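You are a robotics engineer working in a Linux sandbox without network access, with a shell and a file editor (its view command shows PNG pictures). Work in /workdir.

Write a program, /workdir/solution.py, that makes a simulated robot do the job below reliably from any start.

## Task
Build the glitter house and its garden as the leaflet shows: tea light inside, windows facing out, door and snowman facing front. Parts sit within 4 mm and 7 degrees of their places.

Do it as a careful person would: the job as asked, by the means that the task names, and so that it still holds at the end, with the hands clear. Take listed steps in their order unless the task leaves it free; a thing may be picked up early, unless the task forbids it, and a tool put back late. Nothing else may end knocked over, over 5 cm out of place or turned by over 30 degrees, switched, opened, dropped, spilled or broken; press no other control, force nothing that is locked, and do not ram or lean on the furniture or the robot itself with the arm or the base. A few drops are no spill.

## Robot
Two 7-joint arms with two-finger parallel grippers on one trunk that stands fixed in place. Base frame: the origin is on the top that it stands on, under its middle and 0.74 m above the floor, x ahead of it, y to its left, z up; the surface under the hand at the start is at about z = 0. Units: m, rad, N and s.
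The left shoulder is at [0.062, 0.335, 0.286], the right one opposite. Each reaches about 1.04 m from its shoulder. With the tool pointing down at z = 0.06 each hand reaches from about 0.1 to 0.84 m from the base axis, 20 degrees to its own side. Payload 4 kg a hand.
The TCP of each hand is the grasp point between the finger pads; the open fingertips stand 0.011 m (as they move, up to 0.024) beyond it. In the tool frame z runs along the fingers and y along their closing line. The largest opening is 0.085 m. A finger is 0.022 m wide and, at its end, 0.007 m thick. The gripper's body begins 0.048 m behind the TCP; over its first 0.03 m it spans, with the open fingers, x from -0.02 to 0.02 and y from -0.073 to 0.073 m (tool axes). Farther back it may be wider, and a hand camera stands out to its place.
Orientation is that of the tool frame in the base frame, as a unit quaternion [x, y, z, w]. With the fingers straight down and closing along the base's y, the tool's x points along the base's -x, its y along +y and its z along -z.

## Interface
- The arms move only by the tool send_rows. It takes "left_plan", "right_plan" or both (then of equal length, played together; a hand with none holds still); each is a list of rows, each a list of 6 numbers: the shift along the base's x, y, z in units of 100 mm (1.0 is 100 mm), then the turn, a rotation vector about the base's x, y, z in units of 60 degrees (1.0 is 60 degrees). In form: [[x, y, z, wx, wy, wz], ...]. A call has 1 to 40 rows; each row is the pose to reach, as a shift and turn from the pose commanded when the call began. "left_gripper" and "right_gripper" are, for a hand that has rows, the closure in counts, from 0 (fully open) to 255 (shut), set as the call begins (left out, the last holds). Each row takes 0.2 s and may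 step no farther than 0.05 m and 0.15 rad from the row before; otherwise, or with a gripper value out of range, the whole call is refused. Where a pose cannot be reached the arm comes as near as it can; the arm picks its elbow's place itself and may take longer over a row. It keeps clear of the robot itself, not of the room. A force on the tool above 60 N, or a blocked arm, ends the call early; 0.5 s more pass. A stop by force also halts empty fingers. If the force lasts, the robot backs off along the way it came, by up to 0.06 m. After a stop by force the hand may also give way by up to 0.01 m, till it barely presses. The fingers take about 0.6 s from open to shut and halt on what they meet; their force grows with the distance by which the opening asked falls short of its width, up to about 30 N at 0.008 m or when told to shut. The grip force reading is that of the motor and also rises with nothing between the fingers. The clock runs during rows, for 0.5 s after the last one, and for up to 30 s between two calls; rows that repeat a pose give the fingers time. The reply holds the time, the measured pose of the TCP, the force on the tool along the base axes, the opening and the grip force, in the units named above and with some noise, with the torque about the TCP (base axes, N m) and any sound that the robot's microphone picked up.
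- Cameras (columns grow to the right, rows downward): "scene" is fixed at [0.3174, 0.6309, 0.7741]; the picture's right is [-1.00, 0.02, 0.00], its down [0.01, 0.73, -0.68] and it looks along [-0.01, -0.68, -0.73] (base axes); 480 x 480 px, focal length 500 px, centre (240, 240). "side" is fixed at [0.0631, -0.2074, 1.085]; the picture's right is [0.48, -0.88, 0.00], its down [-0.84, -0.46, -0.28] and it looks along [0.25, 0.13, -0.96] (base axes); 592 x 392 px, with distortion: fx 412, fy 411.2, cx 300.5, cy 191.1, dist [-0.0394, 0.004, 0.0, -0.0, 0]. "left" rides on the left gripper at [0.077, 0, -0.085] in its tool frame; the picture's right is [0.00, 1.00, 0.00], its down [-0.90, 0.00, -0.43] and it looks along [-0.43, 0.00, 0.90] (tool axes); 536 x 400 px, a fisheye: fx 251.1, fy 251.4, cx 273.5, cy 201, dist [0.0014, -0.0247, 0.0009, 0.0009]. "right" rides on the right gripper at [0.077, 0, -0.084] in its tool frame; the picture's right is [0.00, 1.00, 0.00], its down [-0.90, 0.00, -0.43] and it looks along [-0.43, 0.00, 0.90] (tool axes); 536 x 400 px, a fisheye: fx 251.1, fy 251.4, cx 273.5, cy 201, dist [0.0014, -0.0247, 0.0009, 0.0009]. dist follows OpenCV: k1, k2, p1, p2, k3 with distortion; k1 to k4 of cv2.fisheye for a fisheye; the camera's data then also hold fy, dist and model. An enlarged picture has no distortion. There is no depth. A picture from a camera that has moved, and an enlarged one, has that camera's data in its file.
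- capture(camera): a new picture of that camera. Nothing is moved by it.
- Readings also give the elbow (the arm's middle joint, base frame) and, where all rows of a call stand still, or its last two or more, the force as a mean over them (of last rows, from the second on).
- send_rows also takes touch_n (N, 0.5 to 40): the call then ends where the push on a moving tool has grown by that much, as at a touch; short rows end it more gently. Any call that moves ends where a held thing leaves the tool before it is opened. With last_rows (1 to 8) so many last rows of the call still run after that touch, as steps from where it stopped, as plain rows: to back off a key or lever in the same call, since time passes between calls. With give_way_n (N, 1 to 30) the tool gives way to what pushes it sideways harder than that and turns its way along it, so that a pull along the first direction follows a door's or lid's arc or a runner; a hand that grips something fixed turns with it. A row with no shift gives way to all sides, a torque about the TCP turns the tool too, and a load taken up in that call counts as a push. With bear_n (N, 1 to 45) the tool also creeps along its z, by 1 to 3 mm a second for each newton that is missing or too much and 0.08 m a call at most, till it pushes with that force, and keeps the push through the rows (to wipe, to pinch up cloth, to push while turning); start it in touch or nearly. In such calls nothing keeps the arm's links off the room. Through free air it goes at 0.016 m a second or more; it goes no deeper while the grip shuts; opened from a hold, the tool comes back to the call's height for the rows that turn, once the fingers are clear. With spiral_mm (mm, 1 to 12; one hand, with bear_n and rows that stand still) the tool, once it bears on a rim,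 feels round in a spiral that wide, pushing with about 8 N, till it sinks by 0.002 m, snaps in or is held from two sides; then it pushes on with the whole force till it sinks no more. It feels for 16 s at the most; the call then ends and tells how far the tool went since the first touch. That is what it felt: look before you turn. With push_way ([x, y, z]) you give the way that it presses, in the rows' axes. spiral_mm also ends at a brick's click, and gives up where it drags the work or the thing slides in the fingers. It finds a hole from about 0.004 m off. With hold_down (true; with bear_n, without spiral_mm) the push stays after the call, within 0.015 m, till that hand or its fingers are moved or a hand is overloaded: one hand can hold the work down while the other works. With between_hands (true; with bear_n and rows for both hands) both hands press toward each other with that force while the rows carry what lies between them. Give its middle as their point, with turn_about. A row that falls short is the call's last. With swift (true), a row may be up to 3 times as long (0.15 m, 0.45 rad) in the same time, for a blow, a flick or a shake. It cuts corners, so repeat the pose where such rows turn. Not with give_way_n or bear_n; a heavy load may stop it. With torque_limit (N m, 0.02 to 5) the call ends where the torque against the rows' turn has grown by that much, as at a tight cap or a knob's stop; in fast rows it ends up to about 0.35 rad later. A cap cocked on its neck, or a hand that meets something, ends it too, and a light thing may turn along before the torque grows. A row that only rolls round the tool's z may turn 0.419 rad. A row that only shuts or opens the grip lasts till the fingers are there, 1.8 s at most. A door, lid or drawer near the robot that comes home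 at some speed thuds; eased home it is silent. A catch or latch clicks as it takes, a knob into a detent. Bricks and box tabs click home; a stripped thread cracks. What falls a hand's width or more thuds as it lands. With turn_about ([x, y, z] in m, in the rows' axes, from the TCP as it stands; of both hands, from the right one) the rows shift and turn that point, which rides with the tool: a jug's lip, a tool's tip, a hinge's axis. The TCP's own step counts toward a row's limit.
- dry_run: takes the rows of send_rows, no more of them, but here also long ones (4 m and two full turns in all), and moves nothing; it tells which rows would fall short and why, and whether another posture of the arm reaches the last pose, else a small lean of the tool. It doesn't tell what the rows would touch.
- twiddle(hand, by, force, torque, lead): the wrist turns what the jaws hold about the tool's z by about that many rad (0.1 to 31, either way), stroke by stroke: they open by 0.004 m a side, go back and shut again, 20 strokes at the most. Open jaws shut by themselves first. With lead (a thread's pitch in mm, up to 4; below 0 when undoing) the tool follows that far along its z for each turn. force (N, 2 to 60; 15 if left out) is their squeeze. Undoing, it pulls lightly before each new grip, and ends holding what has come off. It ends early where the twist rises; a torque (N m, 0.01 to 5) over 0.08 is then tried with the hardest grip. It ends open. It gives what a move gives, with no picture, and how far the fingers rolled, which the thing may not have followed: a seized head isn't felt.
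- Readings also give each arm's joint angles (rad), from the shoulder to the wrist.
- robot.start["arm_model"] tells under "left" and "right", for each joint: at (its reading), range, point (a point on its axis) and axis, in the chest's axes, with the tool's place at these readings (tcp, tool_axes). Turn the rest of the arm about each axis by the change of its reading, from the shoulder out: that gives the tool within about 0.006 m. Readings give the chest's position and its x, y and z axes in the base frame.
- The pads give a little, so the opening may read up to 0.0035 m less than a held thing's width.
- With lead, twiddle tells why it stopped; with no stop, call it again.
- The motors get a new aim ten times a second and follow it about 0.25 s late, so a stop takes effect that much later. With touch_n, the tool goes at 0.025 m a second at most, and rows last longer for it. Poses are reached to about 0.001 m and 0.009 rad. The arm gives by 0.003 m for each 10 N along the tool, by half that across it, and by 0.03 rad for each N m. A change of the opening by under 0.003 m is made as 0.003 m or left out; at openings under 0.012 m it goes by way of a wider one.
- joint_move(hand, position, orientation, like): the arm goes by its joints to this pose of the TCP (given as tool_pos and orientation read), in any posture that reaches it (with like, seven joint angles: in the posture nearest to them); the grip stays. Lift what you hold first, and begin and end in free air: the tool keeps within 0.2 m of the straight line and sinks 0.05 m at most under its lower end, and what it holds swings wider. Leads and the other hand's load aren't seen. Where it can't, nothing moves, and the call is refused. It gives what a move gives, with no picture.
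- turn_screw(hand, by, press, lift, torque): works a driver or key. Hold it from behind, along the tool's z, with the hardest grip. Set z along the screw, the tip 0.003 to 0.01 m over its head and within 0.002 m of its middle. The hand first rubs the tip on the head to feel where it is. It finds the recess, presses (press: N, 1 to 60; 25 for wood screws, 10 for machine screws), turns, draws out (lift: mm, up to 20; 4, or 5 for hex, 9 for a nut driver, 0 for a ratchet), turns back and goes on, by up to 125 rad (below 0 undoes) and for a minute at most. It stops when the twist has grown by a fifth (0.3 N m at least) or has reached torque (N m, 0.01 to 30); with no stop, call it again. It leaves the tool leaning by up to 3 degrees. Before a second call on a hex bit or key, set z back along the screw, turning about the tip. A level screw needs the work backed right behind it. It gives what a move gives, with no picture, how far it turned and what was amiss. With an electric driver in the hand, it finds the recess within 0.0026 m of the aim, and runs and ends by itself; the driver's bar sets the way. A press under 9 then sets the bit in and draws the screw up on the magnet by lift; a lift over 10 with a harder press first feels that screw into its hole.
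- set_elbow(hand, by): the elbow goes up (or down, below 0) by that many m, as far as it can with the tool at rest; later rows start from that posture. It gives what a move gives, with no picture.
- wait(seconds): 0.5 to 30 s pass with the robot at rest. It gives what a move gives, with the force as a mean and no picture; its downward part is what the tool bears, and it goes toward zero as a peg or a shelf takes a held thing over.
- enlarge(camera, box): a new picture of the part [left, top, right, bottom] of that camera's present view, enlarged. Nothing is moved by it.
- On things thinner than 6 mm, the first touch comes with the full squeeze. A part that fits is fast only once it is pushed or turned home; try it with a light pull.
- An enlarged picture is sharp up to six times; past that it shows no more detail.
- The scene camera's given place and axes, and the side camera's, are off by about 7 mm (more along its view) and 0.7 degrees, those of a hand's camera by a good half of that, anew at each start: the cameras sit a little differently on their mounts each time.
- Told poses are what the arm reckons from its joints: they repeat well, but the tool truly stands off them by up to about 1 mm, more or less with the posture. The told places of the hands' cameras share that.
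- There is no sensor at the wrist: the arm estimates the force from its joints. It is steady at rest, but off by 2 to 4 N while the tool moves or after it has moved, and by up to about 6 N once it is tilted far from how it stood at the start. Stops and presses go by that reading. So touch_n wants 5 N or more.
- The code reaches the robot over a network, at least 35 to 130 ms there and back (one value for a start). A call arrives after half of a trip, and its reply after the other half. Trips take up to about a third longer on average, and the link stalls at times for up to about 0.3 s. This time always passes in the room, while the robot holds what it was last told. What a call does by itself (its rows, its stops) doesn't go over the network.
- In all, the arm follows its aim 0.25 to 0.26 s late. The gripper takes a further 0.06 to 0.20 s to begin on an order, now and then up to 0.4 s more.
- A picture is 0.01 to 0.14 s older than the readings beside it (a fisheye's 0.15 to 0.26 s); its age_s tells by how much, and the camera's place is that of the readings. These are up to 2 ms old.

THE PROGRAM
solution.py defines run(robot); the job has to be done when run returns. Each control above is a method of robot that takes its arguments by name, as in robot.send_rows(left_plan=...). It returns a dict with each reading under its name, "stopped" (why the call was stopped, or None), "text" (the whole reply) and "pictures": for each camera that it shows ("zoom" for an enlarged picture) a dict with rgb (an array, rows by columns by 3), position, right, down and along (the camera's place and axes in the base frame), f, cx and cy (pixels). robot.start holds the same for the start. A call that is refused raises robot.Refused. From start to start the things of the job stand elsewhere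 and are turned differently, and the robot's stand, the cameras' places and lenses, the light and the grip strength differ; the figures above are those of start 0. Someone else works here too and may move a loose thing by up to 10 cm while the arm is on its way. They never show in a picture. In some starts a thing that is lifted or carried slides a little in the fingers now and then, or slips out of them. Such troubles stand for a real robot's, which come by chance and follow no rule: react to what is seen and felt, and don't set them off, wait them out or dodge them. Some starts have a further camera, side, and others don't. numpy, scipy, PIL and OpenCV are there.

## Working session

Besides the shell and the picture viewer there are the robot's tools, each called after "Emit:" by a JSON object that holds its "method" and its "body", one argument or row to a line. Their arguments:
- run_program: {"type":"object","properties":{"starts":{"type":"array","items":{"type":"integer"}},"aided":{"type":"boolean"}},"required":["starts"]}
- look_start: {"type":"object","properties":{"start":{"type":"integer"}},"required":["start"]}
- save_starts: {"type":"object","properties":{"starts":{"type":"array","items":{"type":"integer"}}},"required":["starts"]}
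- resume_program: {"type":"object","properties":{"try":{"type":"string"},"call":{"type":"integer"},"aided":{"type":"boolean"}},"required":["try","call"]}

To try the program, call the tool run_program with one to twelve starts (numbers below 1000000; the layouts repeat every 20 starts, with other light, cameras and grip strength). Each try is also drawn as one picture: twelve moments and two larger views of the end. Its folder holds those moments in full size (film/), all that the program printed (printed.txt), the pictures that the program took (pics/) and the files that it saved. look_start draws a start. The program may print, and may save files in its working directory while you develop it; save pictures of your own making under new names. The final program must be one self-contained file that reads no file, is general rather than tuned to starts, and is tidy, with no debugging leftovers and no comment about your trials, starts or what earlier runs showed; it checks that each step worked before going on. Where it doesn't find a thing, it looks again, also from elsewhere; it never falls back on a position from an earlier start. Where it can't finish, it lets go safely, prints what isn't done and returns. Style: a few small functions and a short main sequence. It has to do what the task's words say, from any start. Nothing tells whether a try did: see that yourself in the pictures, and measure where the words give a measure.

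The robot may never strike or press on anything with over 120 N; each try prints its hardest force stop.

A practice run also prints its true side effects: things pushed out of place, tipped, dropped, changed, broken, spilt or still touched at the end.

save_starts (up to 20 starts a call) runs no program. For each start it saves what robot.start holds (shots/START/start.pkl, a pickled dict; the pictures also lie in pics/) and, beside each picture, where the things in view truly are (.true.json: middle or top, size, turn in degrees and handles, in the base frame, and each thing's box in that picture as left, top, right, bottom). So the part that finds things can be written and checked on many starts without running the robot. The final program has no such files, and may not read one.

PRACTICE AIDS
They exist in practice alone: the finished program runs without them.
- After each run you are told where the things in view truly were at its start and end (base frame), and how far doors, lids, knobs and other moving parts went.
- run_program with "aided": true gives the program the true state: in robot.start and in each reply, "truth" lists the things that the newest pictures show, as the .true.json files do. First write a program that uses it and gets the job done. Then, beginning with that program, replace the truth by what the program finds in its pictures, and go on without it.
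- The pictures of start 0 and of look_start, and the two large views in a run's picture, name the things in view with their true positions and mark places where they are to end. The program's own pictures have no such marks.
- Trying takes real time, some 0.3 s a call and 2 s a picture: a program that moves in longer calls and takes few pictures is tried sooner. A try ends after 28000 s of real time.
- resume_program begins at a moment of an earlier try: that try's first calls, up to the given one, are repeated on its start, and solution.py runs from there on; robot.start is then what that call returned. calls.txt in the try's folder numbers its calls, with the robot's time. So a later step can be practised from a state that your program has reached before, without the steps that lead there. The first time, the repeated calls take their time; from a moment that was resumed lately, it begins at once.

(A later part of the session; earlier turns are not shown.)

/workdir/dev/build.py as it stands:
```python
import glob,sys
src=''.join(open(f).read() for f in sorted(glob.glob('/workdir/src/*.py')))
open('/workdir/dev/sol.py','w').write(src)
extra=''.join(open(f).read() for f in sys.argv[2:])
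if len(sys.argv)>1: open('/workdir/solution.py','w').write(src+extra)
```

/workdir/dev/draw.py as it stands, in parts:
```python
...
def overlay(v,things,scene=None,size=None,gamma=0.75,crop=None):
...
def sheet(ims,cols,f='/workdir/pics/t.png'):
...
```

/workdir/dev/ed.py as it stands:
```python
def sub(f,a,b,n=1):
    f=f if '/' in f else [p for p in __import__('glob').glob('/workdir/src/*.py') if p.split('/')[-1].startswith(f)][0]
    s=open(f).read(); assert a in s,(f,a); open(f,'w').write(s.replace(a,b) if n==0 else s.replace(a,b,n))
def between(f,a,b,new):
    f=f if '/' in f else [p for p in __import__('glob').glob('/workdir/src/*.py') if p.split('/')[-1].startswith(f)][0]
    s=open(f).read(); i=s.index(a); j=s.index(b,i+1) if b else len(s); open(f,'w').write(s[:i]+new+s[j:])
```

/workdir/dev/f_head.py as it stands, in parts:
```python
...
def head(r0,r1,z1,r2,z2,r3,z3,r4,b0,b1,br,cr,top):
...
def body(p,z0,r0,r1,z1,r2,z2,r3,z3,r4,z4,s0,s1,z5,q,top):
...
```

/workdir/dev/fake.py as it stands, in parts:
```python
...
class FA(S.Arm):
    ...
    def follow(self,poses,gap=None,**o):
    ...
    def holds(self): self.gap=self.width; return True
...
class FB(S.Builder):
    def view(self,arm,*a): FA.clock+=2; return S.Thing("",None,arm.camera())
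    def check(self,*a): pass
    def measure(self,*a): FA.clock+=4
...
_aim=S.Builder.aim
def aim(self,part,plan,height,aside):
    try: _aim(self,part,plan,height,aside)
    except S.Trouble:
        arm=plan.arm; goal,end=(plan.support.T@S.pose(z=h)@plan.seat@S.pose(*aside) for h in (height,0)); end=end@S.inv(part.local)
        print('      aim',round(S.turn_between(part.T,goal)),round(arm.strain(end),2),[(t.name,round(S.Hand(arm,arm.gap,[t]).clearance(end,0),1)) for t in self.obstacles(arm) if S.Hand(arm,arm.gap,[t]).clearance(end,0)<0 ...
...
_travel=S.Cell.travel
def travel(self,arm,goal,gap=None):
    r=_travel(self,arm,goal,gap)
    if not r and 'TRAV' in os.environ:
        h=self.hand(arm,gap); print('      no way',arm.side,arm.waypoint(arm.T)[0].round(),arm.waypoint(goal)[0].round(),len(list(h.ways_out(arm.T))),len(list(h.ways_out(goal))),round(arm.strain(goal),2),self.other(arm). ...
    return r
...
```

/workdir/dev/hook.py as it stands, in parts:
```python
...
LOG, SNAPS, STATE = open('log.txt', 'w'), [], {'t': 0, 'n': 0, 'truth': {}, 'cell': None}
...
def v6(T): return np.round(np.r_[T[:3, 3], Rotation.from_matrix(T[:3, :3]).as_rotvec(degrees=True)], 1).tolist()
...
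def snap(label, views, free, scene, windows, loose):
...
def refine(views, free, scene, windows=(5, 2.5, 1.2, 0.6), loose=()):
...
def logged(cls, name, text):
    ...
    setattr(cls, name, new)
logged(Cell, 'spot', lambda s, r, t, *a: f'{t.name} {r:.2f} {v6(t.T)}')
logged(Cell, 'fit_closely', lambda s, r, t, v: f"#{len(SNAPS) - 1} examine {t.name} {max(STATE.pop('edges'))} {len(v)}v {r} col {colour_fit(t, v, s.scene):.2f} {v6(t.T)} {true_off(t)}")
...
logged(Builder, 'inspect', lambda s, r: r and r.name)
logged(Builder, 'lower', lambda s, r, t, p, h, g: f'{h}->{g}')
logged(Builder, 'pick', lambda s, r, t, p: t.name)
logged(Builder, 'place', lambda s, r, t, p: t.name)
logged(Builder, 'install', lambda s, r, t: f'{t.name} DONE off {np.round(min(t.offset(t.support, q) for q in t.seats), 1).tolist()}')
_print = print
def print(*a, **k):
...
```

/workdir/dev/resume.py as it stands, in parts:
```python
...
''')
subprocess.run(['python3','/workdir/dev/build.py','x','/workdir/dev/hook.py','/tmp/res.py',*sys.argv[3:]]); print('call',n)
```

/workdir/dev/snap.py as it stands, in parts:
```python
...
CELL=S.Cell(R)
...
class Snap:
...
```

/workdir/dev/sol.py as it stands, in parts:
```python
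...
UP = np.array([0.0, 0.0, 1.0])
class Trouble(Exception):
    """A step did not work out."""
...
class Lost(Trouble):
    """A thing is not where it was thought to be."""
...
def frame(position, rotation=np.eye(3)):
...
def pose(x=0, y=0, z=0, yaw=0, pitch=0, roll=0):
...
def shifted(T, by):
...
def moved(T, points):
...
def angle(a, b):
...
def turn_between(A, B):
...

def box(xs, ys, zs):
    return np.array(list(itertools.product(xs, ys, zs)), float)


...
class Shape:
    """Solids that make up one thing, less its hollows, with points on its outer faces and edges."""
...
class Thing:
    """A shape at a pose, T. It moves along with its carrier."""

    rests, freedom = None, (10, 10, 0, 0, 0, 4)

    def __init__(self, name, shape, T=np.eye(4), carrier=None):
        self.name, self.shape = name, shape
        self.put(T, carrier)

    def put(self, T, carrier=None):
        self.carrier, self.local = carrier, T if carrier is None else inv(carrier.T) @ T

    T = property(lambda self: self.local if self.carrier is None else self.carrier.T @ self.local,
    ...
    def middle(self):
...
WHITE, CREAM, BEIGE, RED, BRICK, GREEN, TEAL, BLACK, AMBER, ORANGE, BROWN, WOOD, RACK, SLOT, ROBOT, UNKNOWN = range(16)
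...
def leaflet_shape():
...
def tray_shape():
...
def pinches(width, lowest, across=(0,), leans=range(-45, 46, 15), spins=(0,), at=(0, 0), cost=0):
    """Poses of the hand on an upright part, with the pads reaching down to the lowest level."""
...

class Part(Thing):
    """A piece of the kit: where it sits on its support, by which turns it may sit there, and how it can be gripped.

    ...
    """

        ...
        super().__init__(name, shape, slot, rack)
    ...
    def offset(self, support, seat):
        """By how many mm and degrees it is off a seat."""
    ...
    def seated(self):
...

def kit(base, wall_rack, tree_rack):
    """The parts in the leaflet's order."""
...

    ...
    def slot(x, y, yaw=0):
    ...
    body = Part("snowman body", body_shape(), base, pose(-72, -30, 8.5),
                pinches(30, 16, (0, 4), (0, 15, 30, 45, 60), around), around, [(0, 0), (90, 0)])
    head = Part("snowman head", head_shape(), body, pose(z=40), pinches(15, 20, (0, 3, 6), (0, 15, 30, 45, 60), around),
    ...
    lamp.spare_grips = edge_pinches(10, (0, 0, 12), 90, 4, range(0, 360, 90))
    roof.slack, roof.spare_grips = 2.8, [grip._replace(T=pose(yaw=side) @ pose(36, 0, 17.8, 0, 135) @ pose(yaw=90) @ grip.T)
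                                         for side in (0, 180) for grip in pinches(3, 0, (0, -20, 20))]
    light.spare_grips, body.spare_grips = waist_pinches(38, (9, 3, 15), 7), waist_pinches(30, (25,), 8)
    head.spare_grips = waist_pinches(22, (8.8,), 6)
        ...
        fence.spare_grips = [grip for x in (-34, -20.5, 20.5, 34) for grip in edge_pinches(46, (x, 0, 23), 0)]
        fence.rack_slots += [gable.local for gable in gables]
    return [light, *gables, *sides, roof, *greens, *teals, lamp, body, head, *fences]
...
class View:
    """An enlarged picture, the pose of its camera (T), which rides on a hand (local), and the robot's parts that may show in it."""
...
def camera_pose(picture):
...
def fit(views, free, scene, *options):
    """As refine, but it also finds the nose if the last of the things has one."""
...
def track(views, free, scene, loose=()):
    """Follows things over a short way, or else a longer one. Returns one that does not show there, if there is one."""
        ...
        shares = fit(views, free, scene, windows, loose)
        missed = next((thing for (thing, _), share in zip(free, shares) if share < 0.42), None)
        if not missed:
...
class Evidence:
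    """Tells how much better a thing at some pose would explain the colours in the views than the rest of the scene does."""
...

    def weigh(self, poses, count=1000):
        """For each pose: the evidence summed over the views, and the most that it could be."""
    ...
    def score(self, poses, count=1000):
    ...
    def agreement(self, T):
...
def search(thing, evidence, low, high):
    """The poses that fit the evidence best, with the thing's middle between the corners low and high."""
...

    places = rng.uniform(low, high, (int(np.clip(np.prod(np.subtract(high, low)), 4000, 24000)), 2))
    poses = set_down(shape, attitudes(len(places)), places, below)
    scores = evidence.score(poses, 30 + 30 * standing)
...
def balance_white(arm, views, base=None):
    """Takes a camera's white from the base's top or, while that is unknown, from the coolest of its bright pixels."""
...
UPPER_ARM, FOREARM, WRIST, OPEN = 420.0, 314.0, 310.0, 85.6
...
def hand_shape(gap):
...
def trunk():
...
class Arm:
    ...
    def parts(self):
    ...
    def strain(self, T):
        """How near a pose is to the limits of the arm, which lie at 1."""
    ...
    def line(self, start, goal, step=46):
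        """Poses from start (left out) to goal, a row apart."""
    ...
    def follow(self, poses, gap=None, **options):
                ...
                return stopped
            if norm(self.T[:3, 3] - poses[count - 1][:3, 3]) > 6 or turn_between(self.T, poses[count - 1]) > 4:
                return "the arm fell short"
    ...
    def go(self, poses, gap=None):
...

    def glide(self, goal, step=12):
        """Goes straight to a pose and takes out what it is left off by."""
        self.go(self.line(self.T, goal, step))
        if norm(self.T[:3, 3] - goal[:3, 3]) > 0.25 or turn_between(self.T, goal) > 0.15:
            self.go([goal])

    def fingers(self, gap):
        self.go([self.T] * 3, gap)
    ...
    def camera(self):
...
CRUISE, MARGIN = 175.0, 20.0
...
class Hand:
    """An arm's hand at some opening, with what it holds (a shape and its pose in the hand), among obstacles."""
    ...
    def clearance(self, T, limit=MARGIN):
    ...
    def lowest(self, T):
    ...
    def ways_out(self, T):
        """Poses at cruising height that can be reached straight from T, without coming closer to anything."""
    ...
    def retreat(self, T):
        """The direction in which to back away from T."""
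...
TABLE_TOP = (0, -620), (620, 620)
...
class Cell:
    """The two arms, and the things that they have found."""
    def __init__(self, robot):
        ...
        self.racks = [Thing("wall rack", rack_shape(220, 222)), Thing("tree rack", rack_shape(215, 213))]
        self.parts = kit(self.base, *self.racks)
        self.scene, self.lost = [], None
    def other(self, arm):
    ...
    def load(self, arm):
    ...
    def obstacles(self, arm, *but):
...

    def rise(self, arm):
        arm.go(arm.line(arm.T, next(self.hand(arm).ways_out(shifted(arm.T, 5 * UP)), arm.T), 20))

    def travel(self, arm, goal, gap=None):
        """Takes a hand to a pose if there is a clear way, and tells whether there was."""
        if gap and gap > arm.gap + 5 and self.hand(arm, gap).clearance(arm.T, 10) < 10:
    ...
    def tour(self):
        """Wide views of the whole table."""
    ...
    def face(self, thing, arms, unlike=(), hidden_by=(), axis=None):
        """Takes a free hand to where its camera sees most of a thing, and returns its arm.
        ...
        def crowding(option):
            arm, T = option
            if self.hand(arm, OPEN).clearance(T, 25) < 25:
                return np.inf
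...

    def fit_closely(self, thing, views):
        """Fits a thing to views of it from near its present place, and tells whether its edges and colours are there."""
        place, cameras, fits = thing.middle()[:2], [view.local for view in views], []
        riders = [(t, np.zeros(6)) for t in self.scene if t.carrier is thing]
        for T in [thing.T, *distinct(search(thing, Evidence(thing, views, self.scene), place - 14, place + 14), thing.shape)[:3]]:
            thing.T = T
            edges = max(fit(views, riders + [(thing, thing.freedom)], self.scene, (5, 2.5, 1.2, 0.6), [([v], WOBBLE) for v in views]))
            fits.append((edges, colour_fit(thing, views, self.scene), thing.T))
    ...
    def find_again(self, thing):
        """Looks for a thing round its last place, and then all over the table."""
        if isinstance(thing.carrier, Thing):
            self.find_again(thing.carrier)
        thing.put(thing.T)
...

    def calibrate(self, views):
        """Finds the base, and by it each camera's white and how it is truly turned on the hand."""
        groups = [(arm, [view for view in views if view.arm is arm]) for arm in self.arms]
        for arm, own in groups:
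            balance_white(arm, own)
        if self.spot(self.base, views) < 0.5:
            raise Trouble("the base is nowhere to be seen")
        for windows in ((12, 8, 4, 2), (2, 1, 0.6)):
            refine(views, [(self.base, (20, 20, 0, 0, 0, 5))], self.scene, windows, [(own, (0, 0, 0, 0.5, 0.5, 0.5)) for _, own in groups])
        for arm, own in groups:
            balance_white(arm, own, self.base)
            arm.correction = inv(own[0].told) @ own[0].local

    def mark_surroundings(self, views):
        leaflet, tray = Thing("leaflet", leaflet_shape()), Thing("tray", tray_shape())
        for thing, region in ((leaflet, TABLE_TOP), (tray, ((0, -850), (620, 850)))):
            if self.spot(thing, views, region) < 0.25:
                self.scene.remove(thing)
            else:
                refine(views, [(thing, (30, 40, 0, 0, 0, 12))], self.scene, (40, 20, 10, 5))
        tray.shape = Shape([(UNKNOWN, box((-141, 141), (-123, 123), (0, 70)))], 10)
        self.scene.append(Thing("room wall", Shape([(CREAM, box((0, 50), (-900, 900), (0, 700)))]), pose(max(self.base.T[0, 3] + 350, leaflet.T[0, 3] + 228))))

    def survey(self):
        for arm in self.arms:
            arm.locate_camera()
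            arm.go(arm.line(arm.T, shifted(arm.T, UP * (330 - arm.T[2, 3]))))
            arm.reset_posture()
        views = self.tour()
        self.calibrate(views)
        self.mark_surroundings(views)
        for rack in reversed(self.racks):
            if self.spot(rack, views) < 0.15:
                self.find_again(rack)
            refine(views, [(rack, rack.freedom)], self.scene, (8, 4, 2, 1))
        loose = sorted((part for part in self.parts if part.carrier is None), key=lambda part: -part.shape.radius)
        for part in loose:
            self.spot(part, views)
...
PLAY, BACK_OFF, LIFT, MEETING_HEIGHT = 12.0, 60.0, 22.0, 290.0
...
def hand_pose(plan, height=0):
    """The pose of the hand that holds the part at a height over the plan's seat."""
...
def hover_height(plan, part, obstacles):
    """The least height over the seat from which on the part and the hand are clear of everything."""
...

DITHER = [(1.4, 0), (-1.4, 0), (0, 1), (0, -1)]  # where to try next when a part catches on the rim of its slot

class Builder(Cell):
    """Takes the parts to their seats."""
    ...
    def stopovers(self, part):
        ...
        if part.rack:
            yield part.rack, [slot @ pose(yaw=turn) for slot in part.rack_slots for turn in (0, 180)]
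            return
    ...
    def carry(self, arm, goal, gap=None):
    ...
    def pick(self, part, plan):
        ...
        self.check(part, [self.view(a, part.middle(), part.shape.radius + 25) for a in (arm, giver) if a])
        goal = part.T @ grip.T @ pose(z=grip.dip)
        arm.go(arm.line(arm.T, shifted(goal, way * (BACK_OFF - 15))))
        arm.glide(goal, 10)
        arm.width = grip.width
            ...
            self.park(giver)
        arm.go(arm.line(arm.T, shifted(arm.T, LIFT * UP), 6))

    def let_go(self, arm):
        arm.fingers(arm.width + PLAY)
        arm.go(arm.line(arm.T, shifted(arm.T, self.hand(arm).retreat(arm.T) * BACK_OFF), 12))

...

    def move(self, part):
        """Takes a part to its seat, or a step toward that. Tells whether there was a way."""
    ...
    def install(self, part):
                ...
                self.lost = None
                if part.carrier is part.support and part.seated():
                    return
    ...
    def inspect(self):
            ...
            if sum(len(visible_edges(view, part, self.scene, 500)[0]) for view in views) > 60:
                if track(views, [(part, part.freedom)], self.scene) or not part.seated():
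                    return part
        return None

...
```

View /workdir/pics/t.png

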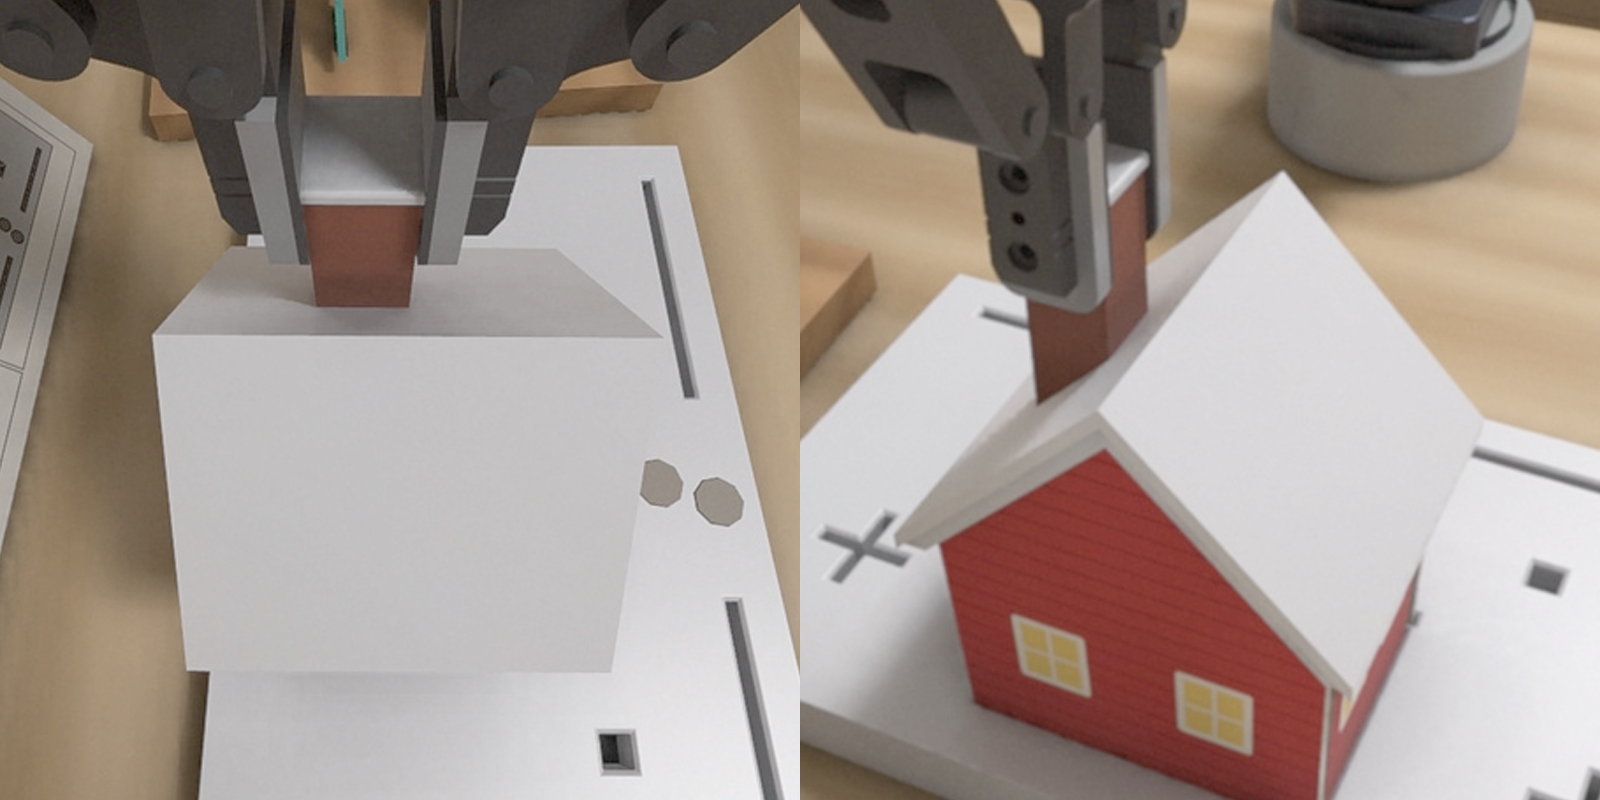

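```bash
cd /workdir/dev; cat > z2.py <<'E'
from ed import *
# geometry
sub('a','''    rests, freedom = None, (10, 10, 0, 0, 0, 4)
''','''    rests, freedom, faint = None, (10, 10, 0, 0, 0, 4), False
''')
sub('a','''def box(xs''','''def yaw_of(T):
    return np.degrees(np.arctan2(T[1, 0], T[0, 0]))


def box(xs''')
# models
between('b','class Part(Thing)','def kit(','''def circling(rim):
    """A way down past a rim at some height over the seat, in narrowing circles: the chamfers do not guide a part that is pushed straight."""
    return [pose(z=rim + 0.8 - 3.6 * share, yaw=60 * k) @ pose(2 - 1.1 * share, yaw=-60 * k) for k, share in enumerate(np.linspace(0, 1, 24))]


def hooking():
    """The roof's way down: its back rib first draws the back gable upright, as the gables may lean apart."""
    return [pose(0, y, 50 + z, roll=roll) @ pose(z=-50) for y, z, roll in ((3.5, 12, -5), (3.5, 4, -5), (-2.5, 4, -5), (-2.5, 1, 0))]


class Part(Thing):
    """A piece of the kit: where it sits on its support, by which turns it may sit there, and how it can be gripped.

    rests lists how it may lie about: the tilt of its axis, and by how much it may be rolled about that.
    Spare grips serve only to pick it up, to be gripped anew.
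    """

    def __init__(self, name, shape, support, seat, grips, turns=(0,), rests=((90, 0), (-90, 0)), rack=None, slot=np.eye(4)):
        super().__init__(name, shape, slot, rack)
        self.support, self.seats, self.grips, self.rests = support, [seat @ pose(yaw=turn) for turn in turns], grips, rests
        self.round, self.rack, self.rack_slots = len(turns) > 4, rack, [slot, slot @ pose(yaw=180)] * bool(rack)
        self.rolls, self.spare_grips, self.watched_from = rests[1][0] in range(80, 91), [], []
        self.freedom, self.pauses, self.way_in, self.slack = (4, 4, 4, 5, 5, 0 if self.rolls else 6), [18], circling(13), (4.5, 7)

    def slots(self):
        return [self.rack.T @ slot for slot in self.rack_slots] + [self.support.T @ seat for seat in self.seats]

    def level(self):
        """The turn about its own axis that makes a grip close level on a round part, however it lies."""
        return pose(yaw=np.degrees(np.arctan2(self.T[2, 1], self.T[2, 0])) * self.rolls)

    def straightened(self):
        """Its pose, less a slight lean: gripped at that lean, it would jam in its slot."""
        return pose(*self.T[:3, 3], yaw_of(self.T)) if angle(self.T[:3, 2], UP) < 4 else self.T

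    def sits_in(self, support, seat):
        goal = support.T @ seat
        turn = angle(self.T[:3, 2], goal[:3, 2]) if self.round else turn_between(self.T, goal)
        return norm(self.middle() - moved(goal, self.shape.middle)) < self.slack[0] and turn < self.slack[1]

    def settle(self):
        """Lets it ride on what it now sits in."""
        places = [(self.support, seat) for seat in self.seats] + [(self.rack, slot) for slot in self.rack_slots]
        self.carrier, self.local = next((place for place in places if self.sits_in(*place)), (None, self.T))


''')
sub('b','''around), around, [(0, 0), (90, 0)])''','''around), around, [(0, 0), (90, 0), (59, 0), (115, 0)])''')
sub('b','''    roof.slack, roof.spare_grips = 2.8, [grip._replace(T=pose(yaw=side) @ pose(36, 0, 17.8, 0, 135) @ pose(yaw=90) @ grip.T)
                                         for side in (0, 180) for grip in pinches(3, 0, (0, -20, 20))]
''','''    roof.spare_grips = [grip._replace(T=pose(yaw=side) @ pose(36, 0, 17.8, 0, 135) @ pose(yaw=90) @ grip.T)
                        for side in (0, 180) for grip in pinches(3, 0, (0, -20, 20))]
    light.way_in, body.way_in, head.way_in, roof.way_in, roof.slack = circling(5.8), circling(11.5), circling(9), hooking(), (3.5, 3)
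''')
sub('b','fence.rack_slots += [gable.local for gable in gables]','fence.rack_slots += [slot for gable in gables for slot in gable.rack_slots]')
# vision
sub('c','if share < 0.42), None)','if share < 0.42 and not thing.faint), None)')
# robot
between('d','    def glide(','    def fingers','''    def glide(self, goal, step=12):
        self.go(self.line(self.T, goal, step))

''')
sub('d','[:3, 3]) > 6 or turn','[:3, 3]) > 8 or turn')
# finding
sub('f','''        self.parts = kit(''','''        for rack in self.racks:
            rack.faint = True
        self.parts = kit(''')
between('f','    def rise(','    def travel','''    def rise(self, arm):
        hand = self.hand(arm)
        arm.glide(next(hand.ways_out(shifted(arm.T, 5 * UP)), shifted(arm.T, UP * (CRUISE - hand.lowest(arm.T)))), 20)

''')
sub('f','if self.hand(arm, OPEN).clearance(T, 25) < 25:','if Hand(arm, OPEN, [*self.obstacles(arm), *hidden_by]).clearance(T, 25) < 25:')
sub('f','''        riders = [(t, np.zeros(6)) for t in self.scene if t.carrier is thing]
''','')
sub('f','edges = max(fit(views, riders + [(thing, thing.freedom)], self.scene,','edges = max(fit(views, self.with_riders(thing), self.scene,')
sub('f','''    def fit_closely(''','''    def with_riders(self, thing):
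        """What to fit so that a thing moves as one with all that sits in it."""
        return [(t, np.zeros(6)) for t in self.scene if t.carrier is thing] + [(thing, thing.freedom)]

    def fit_closely(''')
sub('f','''        if isinstance(thing.carrier, Thing):
            self.find_again''','''        for arm in filter(self.load, self.arms):
            self.travel(arm, arm.home)
        if isinstance(thing.carrier, Thing):
            self.find_again''')
between('f','    def calibrate(','    def survey','''    def calibrate(self, views):
        """Finds the base, and by it each camera's white and how it is truly turned on the hand."""
        groups = [(arm, [view for view in views if view.arm is arm]) for arm in self.arms]
        self.spot(self.base, views)
        for windows in ((12, 8, 4, 2), (2, 1, 0.6)):
            share, = refine(views, [(self.base, (20, 20, 0, 0, 0, 5))], self.scene, windows, [(own, (0, 0, 0, 0.5, 0.5, 0.5)) for _, own in groups])
        if share < 0.5:
            return False
        for arm, own in groups:
            balance_white(arm, own, self.base)
            arm.correction = inv(own[0].told) @ own[0].local
        return True

    def mark(self, thing, views, region=TABLE_TOP):
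        """Notes roughly where a thing stands that is only to be kept clear of."""
        if self.spot(thing, views, region) < 0.25:
            self.scene.remove(thing)
        else:
            refine(views, [(thing, (30, 40, 0, 0, 0, 12))], self.scene, (40, 20, 10, 5))

    def find_base(self):
        """Tours the table till the base is found, and returns the views."""
        for _ in range(2):
            views, self.scene = self.tour(), []
            for arm in self.arms:
                balance_white(arm, [view for view in views if view.arm is arm])
            leaflet, tray = Thing("leaflet", leaflet_shape()), Thing("tray", tray_shape())
            self.mark(leaflet, views)
            if self.calibrate(views):
                self.mark(tray, views, ((0, -850), (620, 850)))
                tray.shape = Shape([(UNKNOWN, box((-141, 141), (-123, 123), (0, 70)))], 10)
                wall = pose(max(self.base.T[0, 3] + 350, leaflet.T[0, 3] + 228))
                self.scene.append(Thing("room wall", Shape([(CREAM, box((0, 50), (-900, 900), (0, 700)))]), wall))
                return views
        raise Trouble("the base is nowhere to be seen")

''')
sub('f','''            arm.go(arm.line(arm.T, shifted(arm.T, UP * (330 - arm.T[2, 3]))))
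''','''            arm.glide(shifted(arm.T, UP * (330 - arm.T[2, 3])), 46)
''')
sub('f','''        views = self.tour()
        self.calibrate(views)
        self.mark_surroundings(views)
''','''        views = self.find_base()
''')
sub('f','refine(views, [(rack, rack.freedom)], self.scene, (8, 4, 2, 1))','refine(views, self.with_riders(rack), self.scene, (8, 4, 2, 1))')
sub('f','if self.spot(rack, views) < 0.15:','if self.spot(rack, views) < 0.12:')
# building
sub('h','DITHER = [(1.4, 0), (-1.4, 0), (0, 1), (0, -1)]  # where to try next when a part catches on the rim of its slot','DITHER = [(0, 0), (0, 1), (0, -1), (1.2, 0), (-1.2, 0)]  # where to try in turn while a part catches on the rim of its slot')
sub('h','yield part.rack, [slot @ pose(yaw=turn) for slot in part.rack_slots for turn in (0, 180)]','yield part.rack, part.rack_slots')
sub('h','''        goal = part.T @ grip.T @ pose(z=grip.dip)
        arm.go(arm.line(arm.T, shifted(goal, way * (BACK_OFF - 15))))
''','''        goal = (part.T if giver else part.straightened()) @ grip.T @ pose(z=grip.dip)
        arm.glide(shifted(goal, way * (BACK_OFF - 15)), 46)
''')
sub('h','arm.go(arm.line(arm.T, shifted(arm.T, LIFT * UP), 6))','arm.glide(shifted(arm.T, LIFT * UP), 6)')
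sub('h','arm.go(arm.line(arm.T, shifted(arm.T, self.hand(arm).retreat(arm.T) * BACK_OFF), 12))','arm.glide(shifted(arm.T, self.hand(arm).retreat(arm.T) * BACK_OFF))')
between('h','    def aim(','    def move(','''    def aim(self, part, plan, height):
        """Holds the part over its seat, by eye. Returns the plan with the grip as it truly is."""
        arm = plan.arm
        for _ in range(3):
            self.measure(part, plan)
            plan = plan._replace(grip=plan.grip._replace(T=inv(part.local)))
            goal, end = hand_pose(plan, height), hand_pose(plan)
            if turn_between(arm.T, goal) > 20 or arm.strain(end) > 1.1 or Hand(arm, arm.gap, self.obstacles(arm, self.other(arm))).clearance(end, 0) < -1:
                raise Trouble("it has shifted too far in the hand")
            if norm(moved(goal @ part.local, part.shape.outline) - moved(part.T, part.shape.outline), axis=1).max() < 3:
                break
            arm.glide(goal, 6)
        return plan

    def lower(self, part, plan, height, way):
        """Takes the part from a height over its seat down a way, given as offsets from the seat, and tries again where it catches."""
        arm = plan.arm
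        for aside in DITHER:
            plan = self.aim(part, plan, height)
            stations = [arm.T, *(plan.support.T @ plan.seat @ pose(*aside) @ inv(upright(plan.seat)) @ step @ upright(plan.seat) @ plan.grip.T
                                 for step in (pose(z=height), *way))]
            arm.follow([T for a, b in zip(stations, stations[1:]) for T in arm.line(a, b, 4)], touch_n=15)
            if not arm.holds():
                raise Lost(part)
            self.measure(part, plan)
            if (inv(plan.support.T) @ part.T - plan.seat - way[-1])[2, 3] < 2.3:
                return
            arm.glide(stations[1], 6)
        raise Trouble("it catches on its way in")

    def place(self, part, plan):
        arm = plan.arm
        plan = plan._replace(grip=plan.grip._replace(T=inv(part.local)))
        hover = hover_height(plan, part, self.obstacles(arm))
        self.carry(arm, hand_pose(plan, hover + BACK_OFF))
        if plan.support is not self.table:
            board = plan.support.carrier or plan.support
            self.check(board, [self.view(arm, hand_pose(plan)[:3, 3], 120)])
        high = arm.T
        try:
            arm.glide(hand_pose(plan, hover + 25), 15)
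            hands = [Thing("hand", hand_shape(round(arm.gap)), hand_pose(plan, height)) for height in (0, hover)]
            watcher = self.face(Thing(part.name, part.shape, plan.support.T @ plan.seat), [self.other(arm)],
                                part.watched_from[-1:], hands + arm.parts()[1:], arm.T[:3, 1])
            part.watched_from.append(watcher.camera())
            heights = [hover, *(h for h in part.pauses if h < hover - 10)]
            for height, target in zip(heights, heights[1:]):
                self.lower(part, plan, height, [pose(z=target)])
            self.lower(part, plan, heights[-1], part.way_in * (plan.support is not self.table) + [pose(z=-0.3)])
        except Trouble:
            arm.follow(arm.line(arm.T, shifted(arm.T, UP * (high - arm.T)[2, 3]), 6))
            raise
        part.put(part.T)
        self.let_go(arm)
        self.measure(part, plan)
        part.settle()

''')
sub('h','''            stations = [arm.T, *(plan.support.T @ plan.seat @ pose(*aside) @ inv(upright(plan.seat)) @ step @ upright(plan.seat) @ plan.grip.T
                                 for step in (pose(z=height), *way))]
''','''            seat = plan.seat @ pose(*aside)
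            stations = [arm.T, *(plan.support.T @ frame(seat[:3, 3]) @ step @ frame((0, 0, 0), seat[:3, :3]) @ plan.grip.T for step in (pose(z=height), *way))]
''')
sub('h','if part.carrier is part.support and part.seated():','if part.carrier is part.support:')
sub('h','''                if track(views, [(part, part.freedom)], self.scene) or not part.seated():
                    return part
''','''                seat = part.local
                if track(views, [(part, part.freedom)], self.scene) or not part.sits_in(part.support, seat):
                    return part
''')
sub('/workdir/dev/hook.py',"lambda s, r, t, p, h, g: f'{h}->{g}'","lambda s, r, t, p, h, g: f'{h}->{g[-1][2, 3]}'")
sub('/workdir/dev/hook.py',"f'{t.name} DONE off {np.round(min(t.offset(t.support, q) for q in t.seats), 1).tolist()}'","f'{t.name} DONE'")
sub('/workdir/dev/hook.py',"logged(Cell, 'spot', lambda s, r, t, *a: f'{t.name} {r:.2f} {v6(t.T)}')","""_spot = Cell.spot
def spot(self, thing, views, *a):
    if STATE.get('spotted') is not views[-1] and self.parts[0] in self.scene and len(views) < 5: snap('spot', views, [(thing, thing.freedom)], self.scene, (5, 2, 1), [])
    STATE['spotted'] = views[-1]
    return _spot(self, thing, views, *a)
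Cell.spot = spot
logged(Cell, 'spot', lambda s, r, t, *a: f'#{len(SNAPS) - 1} {t.name} {r:.2f} {v6(t.T)}')""")
E
python3 z2.py && python3 build.py && grep -n "seated\|offset(" ../src/*.py fake.py resume.py; cat fake.py
```

```text
../src/g_planning.py:112:            seated = self.plans([(grip.cost, arm, grip) for grip in part.grips * bool(own)], part.support, part.seats)
../src/g_planning.py:113:            for k, take in enumerate(itertools.islice(best_first(seated, self.tight_at_end), 12)):
# kinematic stand-in for the robot, to test the planning on all layouts
from kit_truth import *
import time
ARG=sys.argv[1:]
def true_pose(s,name,shape):
    t=[t for t in truth(s) if t['name']==name][0]; c=np.array(t['centre'])*1000; mid=shape.middle.copy()
    if 'head' in name: mid[:2]=0
    if t['tilt']==0: return S.pose(*c,t['yaw'])@S.pose(*-mid)
    rng=np.random.default_rng(s+int(os.environ.get('SEED',0)))
    R=S.pose(yaw=t['yaw'],roll=t['tilt']) if 'roof' in name else S.pose(yaw=t['yaw']+180*(s in (17,5))+(0 if 'SEED' not in os.environ else rng.uniform(-12,12)),roll=t['tilt'])@S.pose(yaw=rng.uniform(-60,60)+180)
    return R,c
import os
class FA(S.Arm):
    clock=0
    def follow(self,poses,gap=None,**o):
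        prev=self.T
        for T in poses:
            assert S.norm(T[:3,3]-prev[:3,3])<50 and S.turn_between(T,prev)<8.59; prev=T
        FA.clock+=0.2*len(poses)+0.8
        self.T=poses[-1]; self.elbow=self.raised_elbow(self.T)
        if gap is not None: self.gap=gap
    def reaches(self,poses): return True
    def holds(self): self.gap=self.width; return True
    def reset_posture(self): self.T=self.home; self.elbow=self.raised_elbow(self.T)
class FB(S.Builder):
    def view(self,arm,*a): FA.clock+=2; return S.Thing("",None,arm.camera())
    def check(self,*a): pass
    def measure(self,*a): FA.clock+=4
_choose=S.Planner.choose
def choose(self):
        part=self.part; t0=time.time(); p=_choose(self)
        if not p:
            print('    NO PLAN',part.name,round(time.time()-t0),part.middle().round())
            if 'WHY' in os.environ:
                rows=[]
                for c,arm,g in self.takes(part.grips+part.spare_grips):
                    T=part.T@g.T; h=S.Hand(arm,g.width+S.PLAY,[]); low=h.lowest(T)
                    if low>0 and arm.strain(T)<1.1: rows.append((min((round(S.Hand(arm,g.width+S.PLAY,[t]).clearance(T,8),1),t.name) for t in self.obstacles[arm]),round(low),arm.side,round(arm.strain(T),2),arm.waypoint(T)[0][3:].round(),round(self.tightness(arm,g.width,T),1)))
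                for r in sorted(rows,key=lambda r:-r[0][0])[:8]: print('     ',*r)
            return p
        ob=self.obstacles[p.arm]; g=p.giver or p
        a,b=part.T@g.grip.T,S.hand_pose(p)
        r=[S.Hand(q.arm,q.grip.width+S.PLAY,self.obstacles[q.arm]).clearance(T,8) for q,T in ((g,a),(p,b))]
        txt=f"{part.name[:12]}:{'H' if p.giver else ''}{p.arm.side[0]}{'*'+p.support.name if p.support is not part.support else ''} l{S.angle(a[:3,2],-S.UP):.0f}/{S.angle(b[:3,2],-S.UP):.0f} r{r[0]:.1f}/{r[1]:.1f} s{g.arm.strain(a):.2f}/{p.arm.strain(b):.2f} h{S.hover_height(p,part,ob)} t{time.time()-t0:.0f}"
        if S.hover_height(p,part,ob)>120: txt+=str([(t.name,round(S.Hand(p.arm,p.grip.width,[t],(part.shape,S.inv(p.grip.T))).clearance(S.hand_pose(p,140),5))) for t in ob if S.Hand(p.arm,p.grip.width,[t],(part.shape,S.inv(p.grip.T))).clearance(S.hand_pose(p,140),5)<5])+str(p.arm.waypoint(b)[0].round())
        if 'ALL' in os.environ or min(r)<2.5 or '*' in txt or ':H' in txt or 'l0/0' not in txt or time.time()-t0>8: print('   ',txt,flush=True)
        return p
S.Planner.choose=choose
if 'DEAD' in os.environ:
    _de=S.Planner.dead_end; _wk=S.Planner.workable
    def de(self,plan):
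        new=plan.seat.tobytes() not in self.rooms; r=_de(self,plan)
        if new: print('      dead',r,plan.seat[:3,3].round(),plan.seat[:3,2].round(1))
        return r
    S.Planner.dead_end=de
    def wk(self,plan):
        r=_wk(self,plan); print('        workable',bool(r),plan.arm.side,plan.arm.waypoint(self.part.T@plan.grip.T)[0].round(),plan.arm.waypoint(S.hand_pose(plan))[0].round()); return r
    S.Planner.workable=wk
_aim=S.Builder.aim
def aim(self,part,plan,height,aside):
    try: _aim(self,part,plan,height,aside)
    except S.Trouble:
        arm=plan.arm; goal,end=(plan.support.T@S.pose(z=h)@plan.seat@S.pose(*aside) for h in (height,0)); end=end@S.inv(part.local)
        print('      aim',round(S.turn_between(part.T,goal)),round(arm.strain(end),2),[(t.name,round(S.Hand(arm,arm.gap,[t]).clearance(end,0),1)) for t in self.obstacles(arm) if S.Hand(arm,arm.gap,[t]).clearance(end,0)<0], self.other(arm).T[:3,3].round(), end[:3,3].round()); raise
S.Builder.aim=aim
_travel=S.Cell.travel
def travel(self,arm,goal,gap=None):
    r=_travel(self,arm,goal,gap)
    if not r and 'TRAV' in os.environ:
        h=self.hand(arm,gap); print('      no way',arm.side,arm.waypoint(arm.T)[0].round(),arm.waypoint(goal)[0].round(),len(list(h.ways_out(arm.T))),len(list(h.ways_out(goal))),round(arm.strain(goal),2),self.other(arm).T[:3,3].round())
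    return r
S.Cell.travel=travel
LF={1:(452,-10),2:(488,26),4:(487,9),5:(489,17),6:(491,6),9:(499,-96),10:(497,14),12:(498,-8),14:(451,-67),18:(448,148),19:(398,-12),16:(401,148)}
TR={1:(280,-686),9:(324,-736),14:(284,-735),16:(232,-535),18:(280,-535),19:(222,-634),15:(334,-586),13:(281,-641)}
S.Arm=FA; S.fit=S.refine=lambda *a,**k:[1]
for s in map(int,ARG):
    class R: start=pickle.load(open(f'/workdir/shots/{s}/start.pkl','rb'))
    b=FB(R); tn={t.name:t for t in true_things(s)}; FA.clock=0; t0=time.time()
    b.base.T=tn['snowy base'].T; b.racks[0].T=tn['left rack'].T; b.racks[1].T=tn['right rack'].T
    lf=S.Thing('leaflet',S.leaflet_shape(),S.pose(*LF.get(s,(max(b.base.T[0,3]+125,[t for t in true_things(s) if t.name=='door wall'][0].T[0,3]+122),b.base.T[1,3]+15,-90))[:2],0,-90))
    b.scene=[b.base,*b.racks,lf,S.Thing('room wall',S.Shape([(S.CREAM,S.box((0,50),(-900,900),(0,700)))]),S.pose(max(b.base.T[0,3]+350,lf.T[0,3]+228)))]
    b.scene.append(S.Thing('tray',S.Shape([(S.UNKNOWN,S.box((-141,141),(-123,123),(0,70)))],10),S.pose(*TR.get(s,(lf.T[0,3]-160,round((b.racks[1].T[1,3]+315)/50)*50-636)),0,-90)))
    for p in b.parts:
        if p.carrier is None:
            T=true_pose(s,{'tea light':'battery tea light','roof':'house roof'}.get(p.name,p.name),p.shape)
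            p.T=S.set_down(p.shape,T[0][None,:3,:3],T[1][None,:2],b.scene)[0] if isinstance(T,tuple) else T
    b.scene+=b.parts
    for a in b.arms: a.reset_posture()
    ONLY=os.environ.get('ONLY')
    print(s,'tour',len(b.tour()) if not ONLY else '')
    try:
        for p in b.parts:
            if p.carrier is None and not ONLY: b.look_at(p,22,[b.look_at(p,22)])
        for p in b.parts:
            if 'FLAT' in os.environ and any(k in p.name for k in os.environ['FLAT'].split(',')):
                rng=np.random.default_rng(s+int(os.environ.get('SEED',0))); tilt,roll=p.rests[rng.integers(len(p.rests))]
                R=S.pose(yaw=rng.uniform(0,360),roll=tilt)@S.pose(yaw=rng.uniform(-1,1)*roll*('roof' not in p.name)+90*rng.integers(4)*('lamp' in p.name))
                spots=b.free_spots(p); p.put(S.set_down(p.shape,R[None,:3,:3],np.array([spots[rng.integers(4)]],float),b.scene)[0]); print('  flat',p.name,tilt,p.middle().round())
            if ONLY and not any(k in p.name for k in ONLY.split(',')): p.put(p.support.T@p.seats[0],p.support); continue
            try: b.install(p)
            except S.Stuck as e: print('   STUCK',e); p.put(p.support.T@p.seats[0],p.support)
    except (S.Trouble,S.Stuck) as e: print('   TROUBLE',e)
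    print('   clock',round(FA.clock),'cpu',round(time.time()-t0),flush=True)
```

```bash
cd /workdir/dev; cat > z2.py <<'E'
from ed import *
sub('b','''        """Lets it ride on what it now sits in."""''','''        """Lets it ride on what it now sits in, and tells whether that is its support."""''')
sub('b','''(None, self.T))
''','''(None, self.T))
        return self.carrier is self.support
''')
sub('h','''                seat = part.local
                if track(views, [(part, part.freedom)], self.scene) or not part.sits_in(part.support, seat):''','''                if track(views, [(part, part.freedom)], self.scene) or not part.settle():''')
between('/workdir/dev/fake.py','_aim=S.Builder.aim','_travel=','')
E
python3 z2.py; python3 build.py; cat > z.py <<'E'
from snap import *
import glob,time
fs=sorted(glob.glob('/workdir/runs/015_start39/pics/*_zoom.png'),key=lambda f:int(f.split('/')[-1].split('_')[0]))
s=Snap('015_start39',141); P=[load(f) for f in fs]
k=int(np.argmin([S.norm(np.array(p['position'])*1000-(s.views[0].told@s.views[0].mount)[:3,3]) for p in P])); print(fs[k])
views=[]
for p in P[k-2:k]:
    arm=s.views[0].arm; arm.correction=S.inv(s.views[0].told)@s.views[0].local; arm.T=S.camera_pose(p)@S.inv(arm.mount); views.append(S.View(p,arm,S.trunk()))
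b=s.by['snowman body']; b.rests=[p for p in CELL.parts if p.name==b.name][0].rests
S.refine(views,[(s.by['base'],np.zeros(6))],s.scene,(8,4,2,1),[([v],(3,3,3,1,1,1)) for v in views])
ev=S.Evidence(b,views,s.scene); R=S.search(b,ev,(100,-50),(380,230)); b.T=R[0]; print([(S.moved(T,b.shape.middle).round().tolist(),round(float(q),2)) for T,q in zip(R[:8],ev.score(R))],ev.agreement(b.T))
R=S.search(b,ev,(229,98),(239,108)); print('true',ev.score(R[:1]),ev.agreement(R[0]),S.angle(R[0][:3,2],S.UP))
sheet([overlay(v,[b],s.scene,700) for v in views],2)
E
OMP_NUM_THREADS=1 python3 z.py
```

```text
/workdir/runs/015_start39/pics/1003_zoom.png
[([378.0, -50.0, 15.0], 0.04), ([378.0, -50.0, 16.0], 0.03), ([378.0, -49.0, 15.0], 0.03), ([380.0, -47.0, 15.0], 0.02), ([337.0, 1.0, 35.0], 0.02), ([335.0, -5.0, 35.0], 0.01), ([336.0, -5.0, 35.0], 0.01), ([336.0, 1.0, 35.0], 0.0)] 0.2904481971862032
true [0.1018583] 0.177466944386004 59.36920119103339
```

View /workdir/pics/t.png

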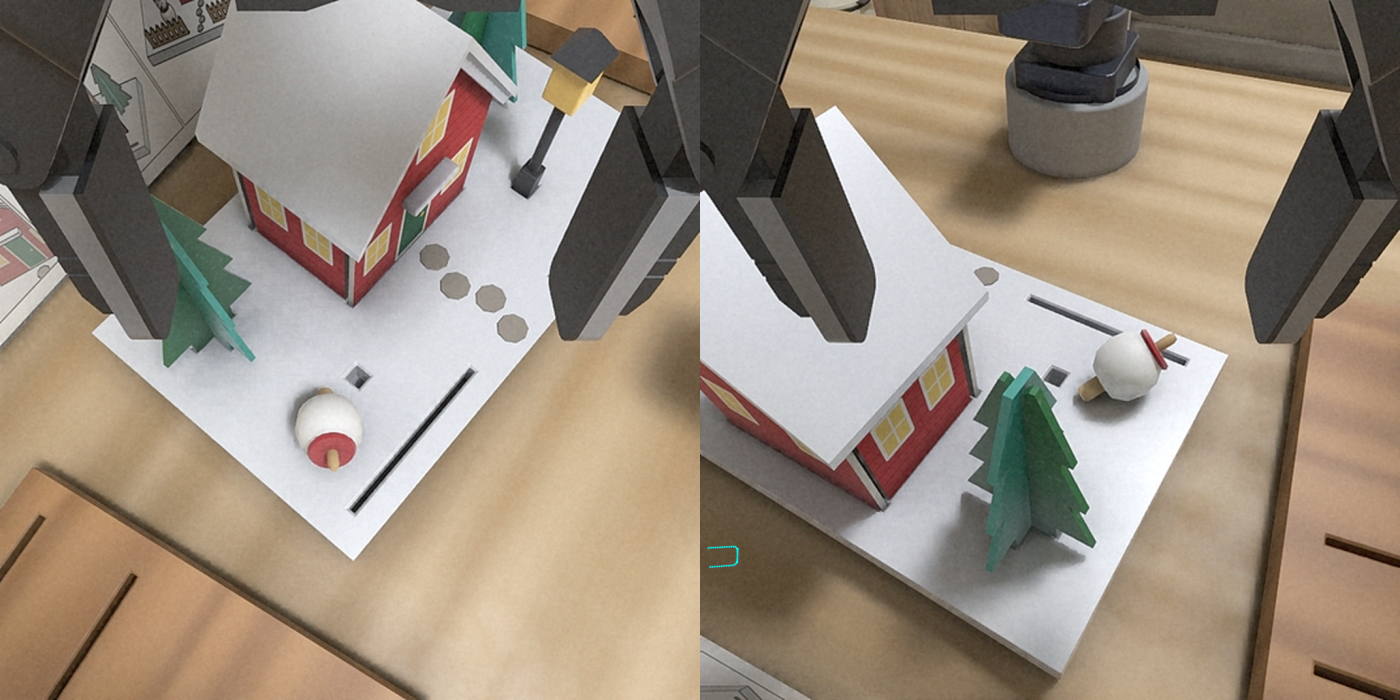

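```bash
cd /workdir/dev; cat > z2.py <<'E'
from ed import *
sub('c','''    def weigh(self''','''    def hints(self, rng):
        """Places about where the views show the thing's colours, and the rest of the scene does not account for them."""
        places = [np.zeros((0, 2))]
        for view, reach, gain in self.maps:
            for colour in gain:
                v, u = rng.permutation(np.argwhere(colour > 0.5))[:300].T
                rays, eye = view.rays(np.column_stack([u, v])), view.T[:3, 3]
                distance = np.minimum(reach[v // 4, u // 4], eye[2] / np.maximum(-rays[:, 2], 0.01)) - rng.uniform(0, self.size, len(u))
                places.append(eye[:2] + rays[:, :2] * distance[:, None] + rng.normal(size=(len(u), 2)) * self.size / 5)
        return np.vstack(places)

    def weigh(self''')
sub('c','''    places = rng.uniform(low, high, (int(np.clip(np.prod(np.subtract(high, low)), 4000, 24000)), 2))
''','''    count, hints = int(np.clip(np.prod(np.subtract(high, low)), 4000, 24000)), evidence.hints(rng)
    hints = hints[((hints > low) & (hints < high)).all(1)]
    places = rng.uniform(low, high, (count, 2))
    if len(hints) and not standing:
        places[count // 3:] = rng.choice(hints, count - count // 3)
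''')
E
python3 z2.py; python3 build.py; OMP_NUM_THREADS=1 python3 z.py; cat t8.py | head -30; cat truth.py
```

```text
/workdir/runs/015_start39/pics/1003_zoom.png
[([235.0, 101.0, 35.0], 0.08), ([236.0, 101.0, 35.0], 0.07), ([378.0, -50.0, 16.0], 0.03), ([378.0, -50.0, 15.0], 0.03), ([380.0, -49.0, 15.0], 0.03), ([335.0, -0.0, 35.0], 0.02), ([336.0, 3.0, 35.0], 0.01), ([337.0, -8.0, 35.0], 0.01)] 0.13282033271446314
true [0.08642934] 0.15176523442168519 62.54190719321284
from snap import *
ims=[]
for run,k,name in (('012_start7',4,'snowman head'),('012_start13',4,'snowman head'),('012_start15',4,'snowman head'),('012_start7',1,'roof'),('012_start8',104,'wall rack')):
    s=Snap(run,k); t=s.by[name]; CELL.scene=s.scene; vs=s.views; CELL.fit_closely(t,vs)
    for v in vs:
        p,c,w=S.in_sight(t,v.T[:3,3],s.scene+v.robot_parts); f=S.colour_at(v,p,c); u=np.round(np.clip(v.project(p),0,535)).astype(int); rgb=v.rgb(.7)[u[:,1],u[:,0]]; L=np.log(rgb+.03)
        print(run[4:],[(int(q),int(w[c==q].sum()),round(float((w*f)[c==q].sum()/(w[c==q].sum()+1e-9)),2),*[round(float(np.median(a[(c==q)&(w>0)])),2) for a in (L[:,0]-L[:,1],L[:,2]-L[:,1],rgb.mean(1))]) for q in np.unique(c[w>0])])
        if 'head' in name: ims.append(zoom(v,[t],s.scene,t.middle(),24,260))
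sheet(ims,6)
import json,glob,numpy as np
def truth(s):
    return max((json.load(open(f))['things'] for f in glob.glob(f'/workdir/shots/{s}/pics/*.true.json')),key=len)
```

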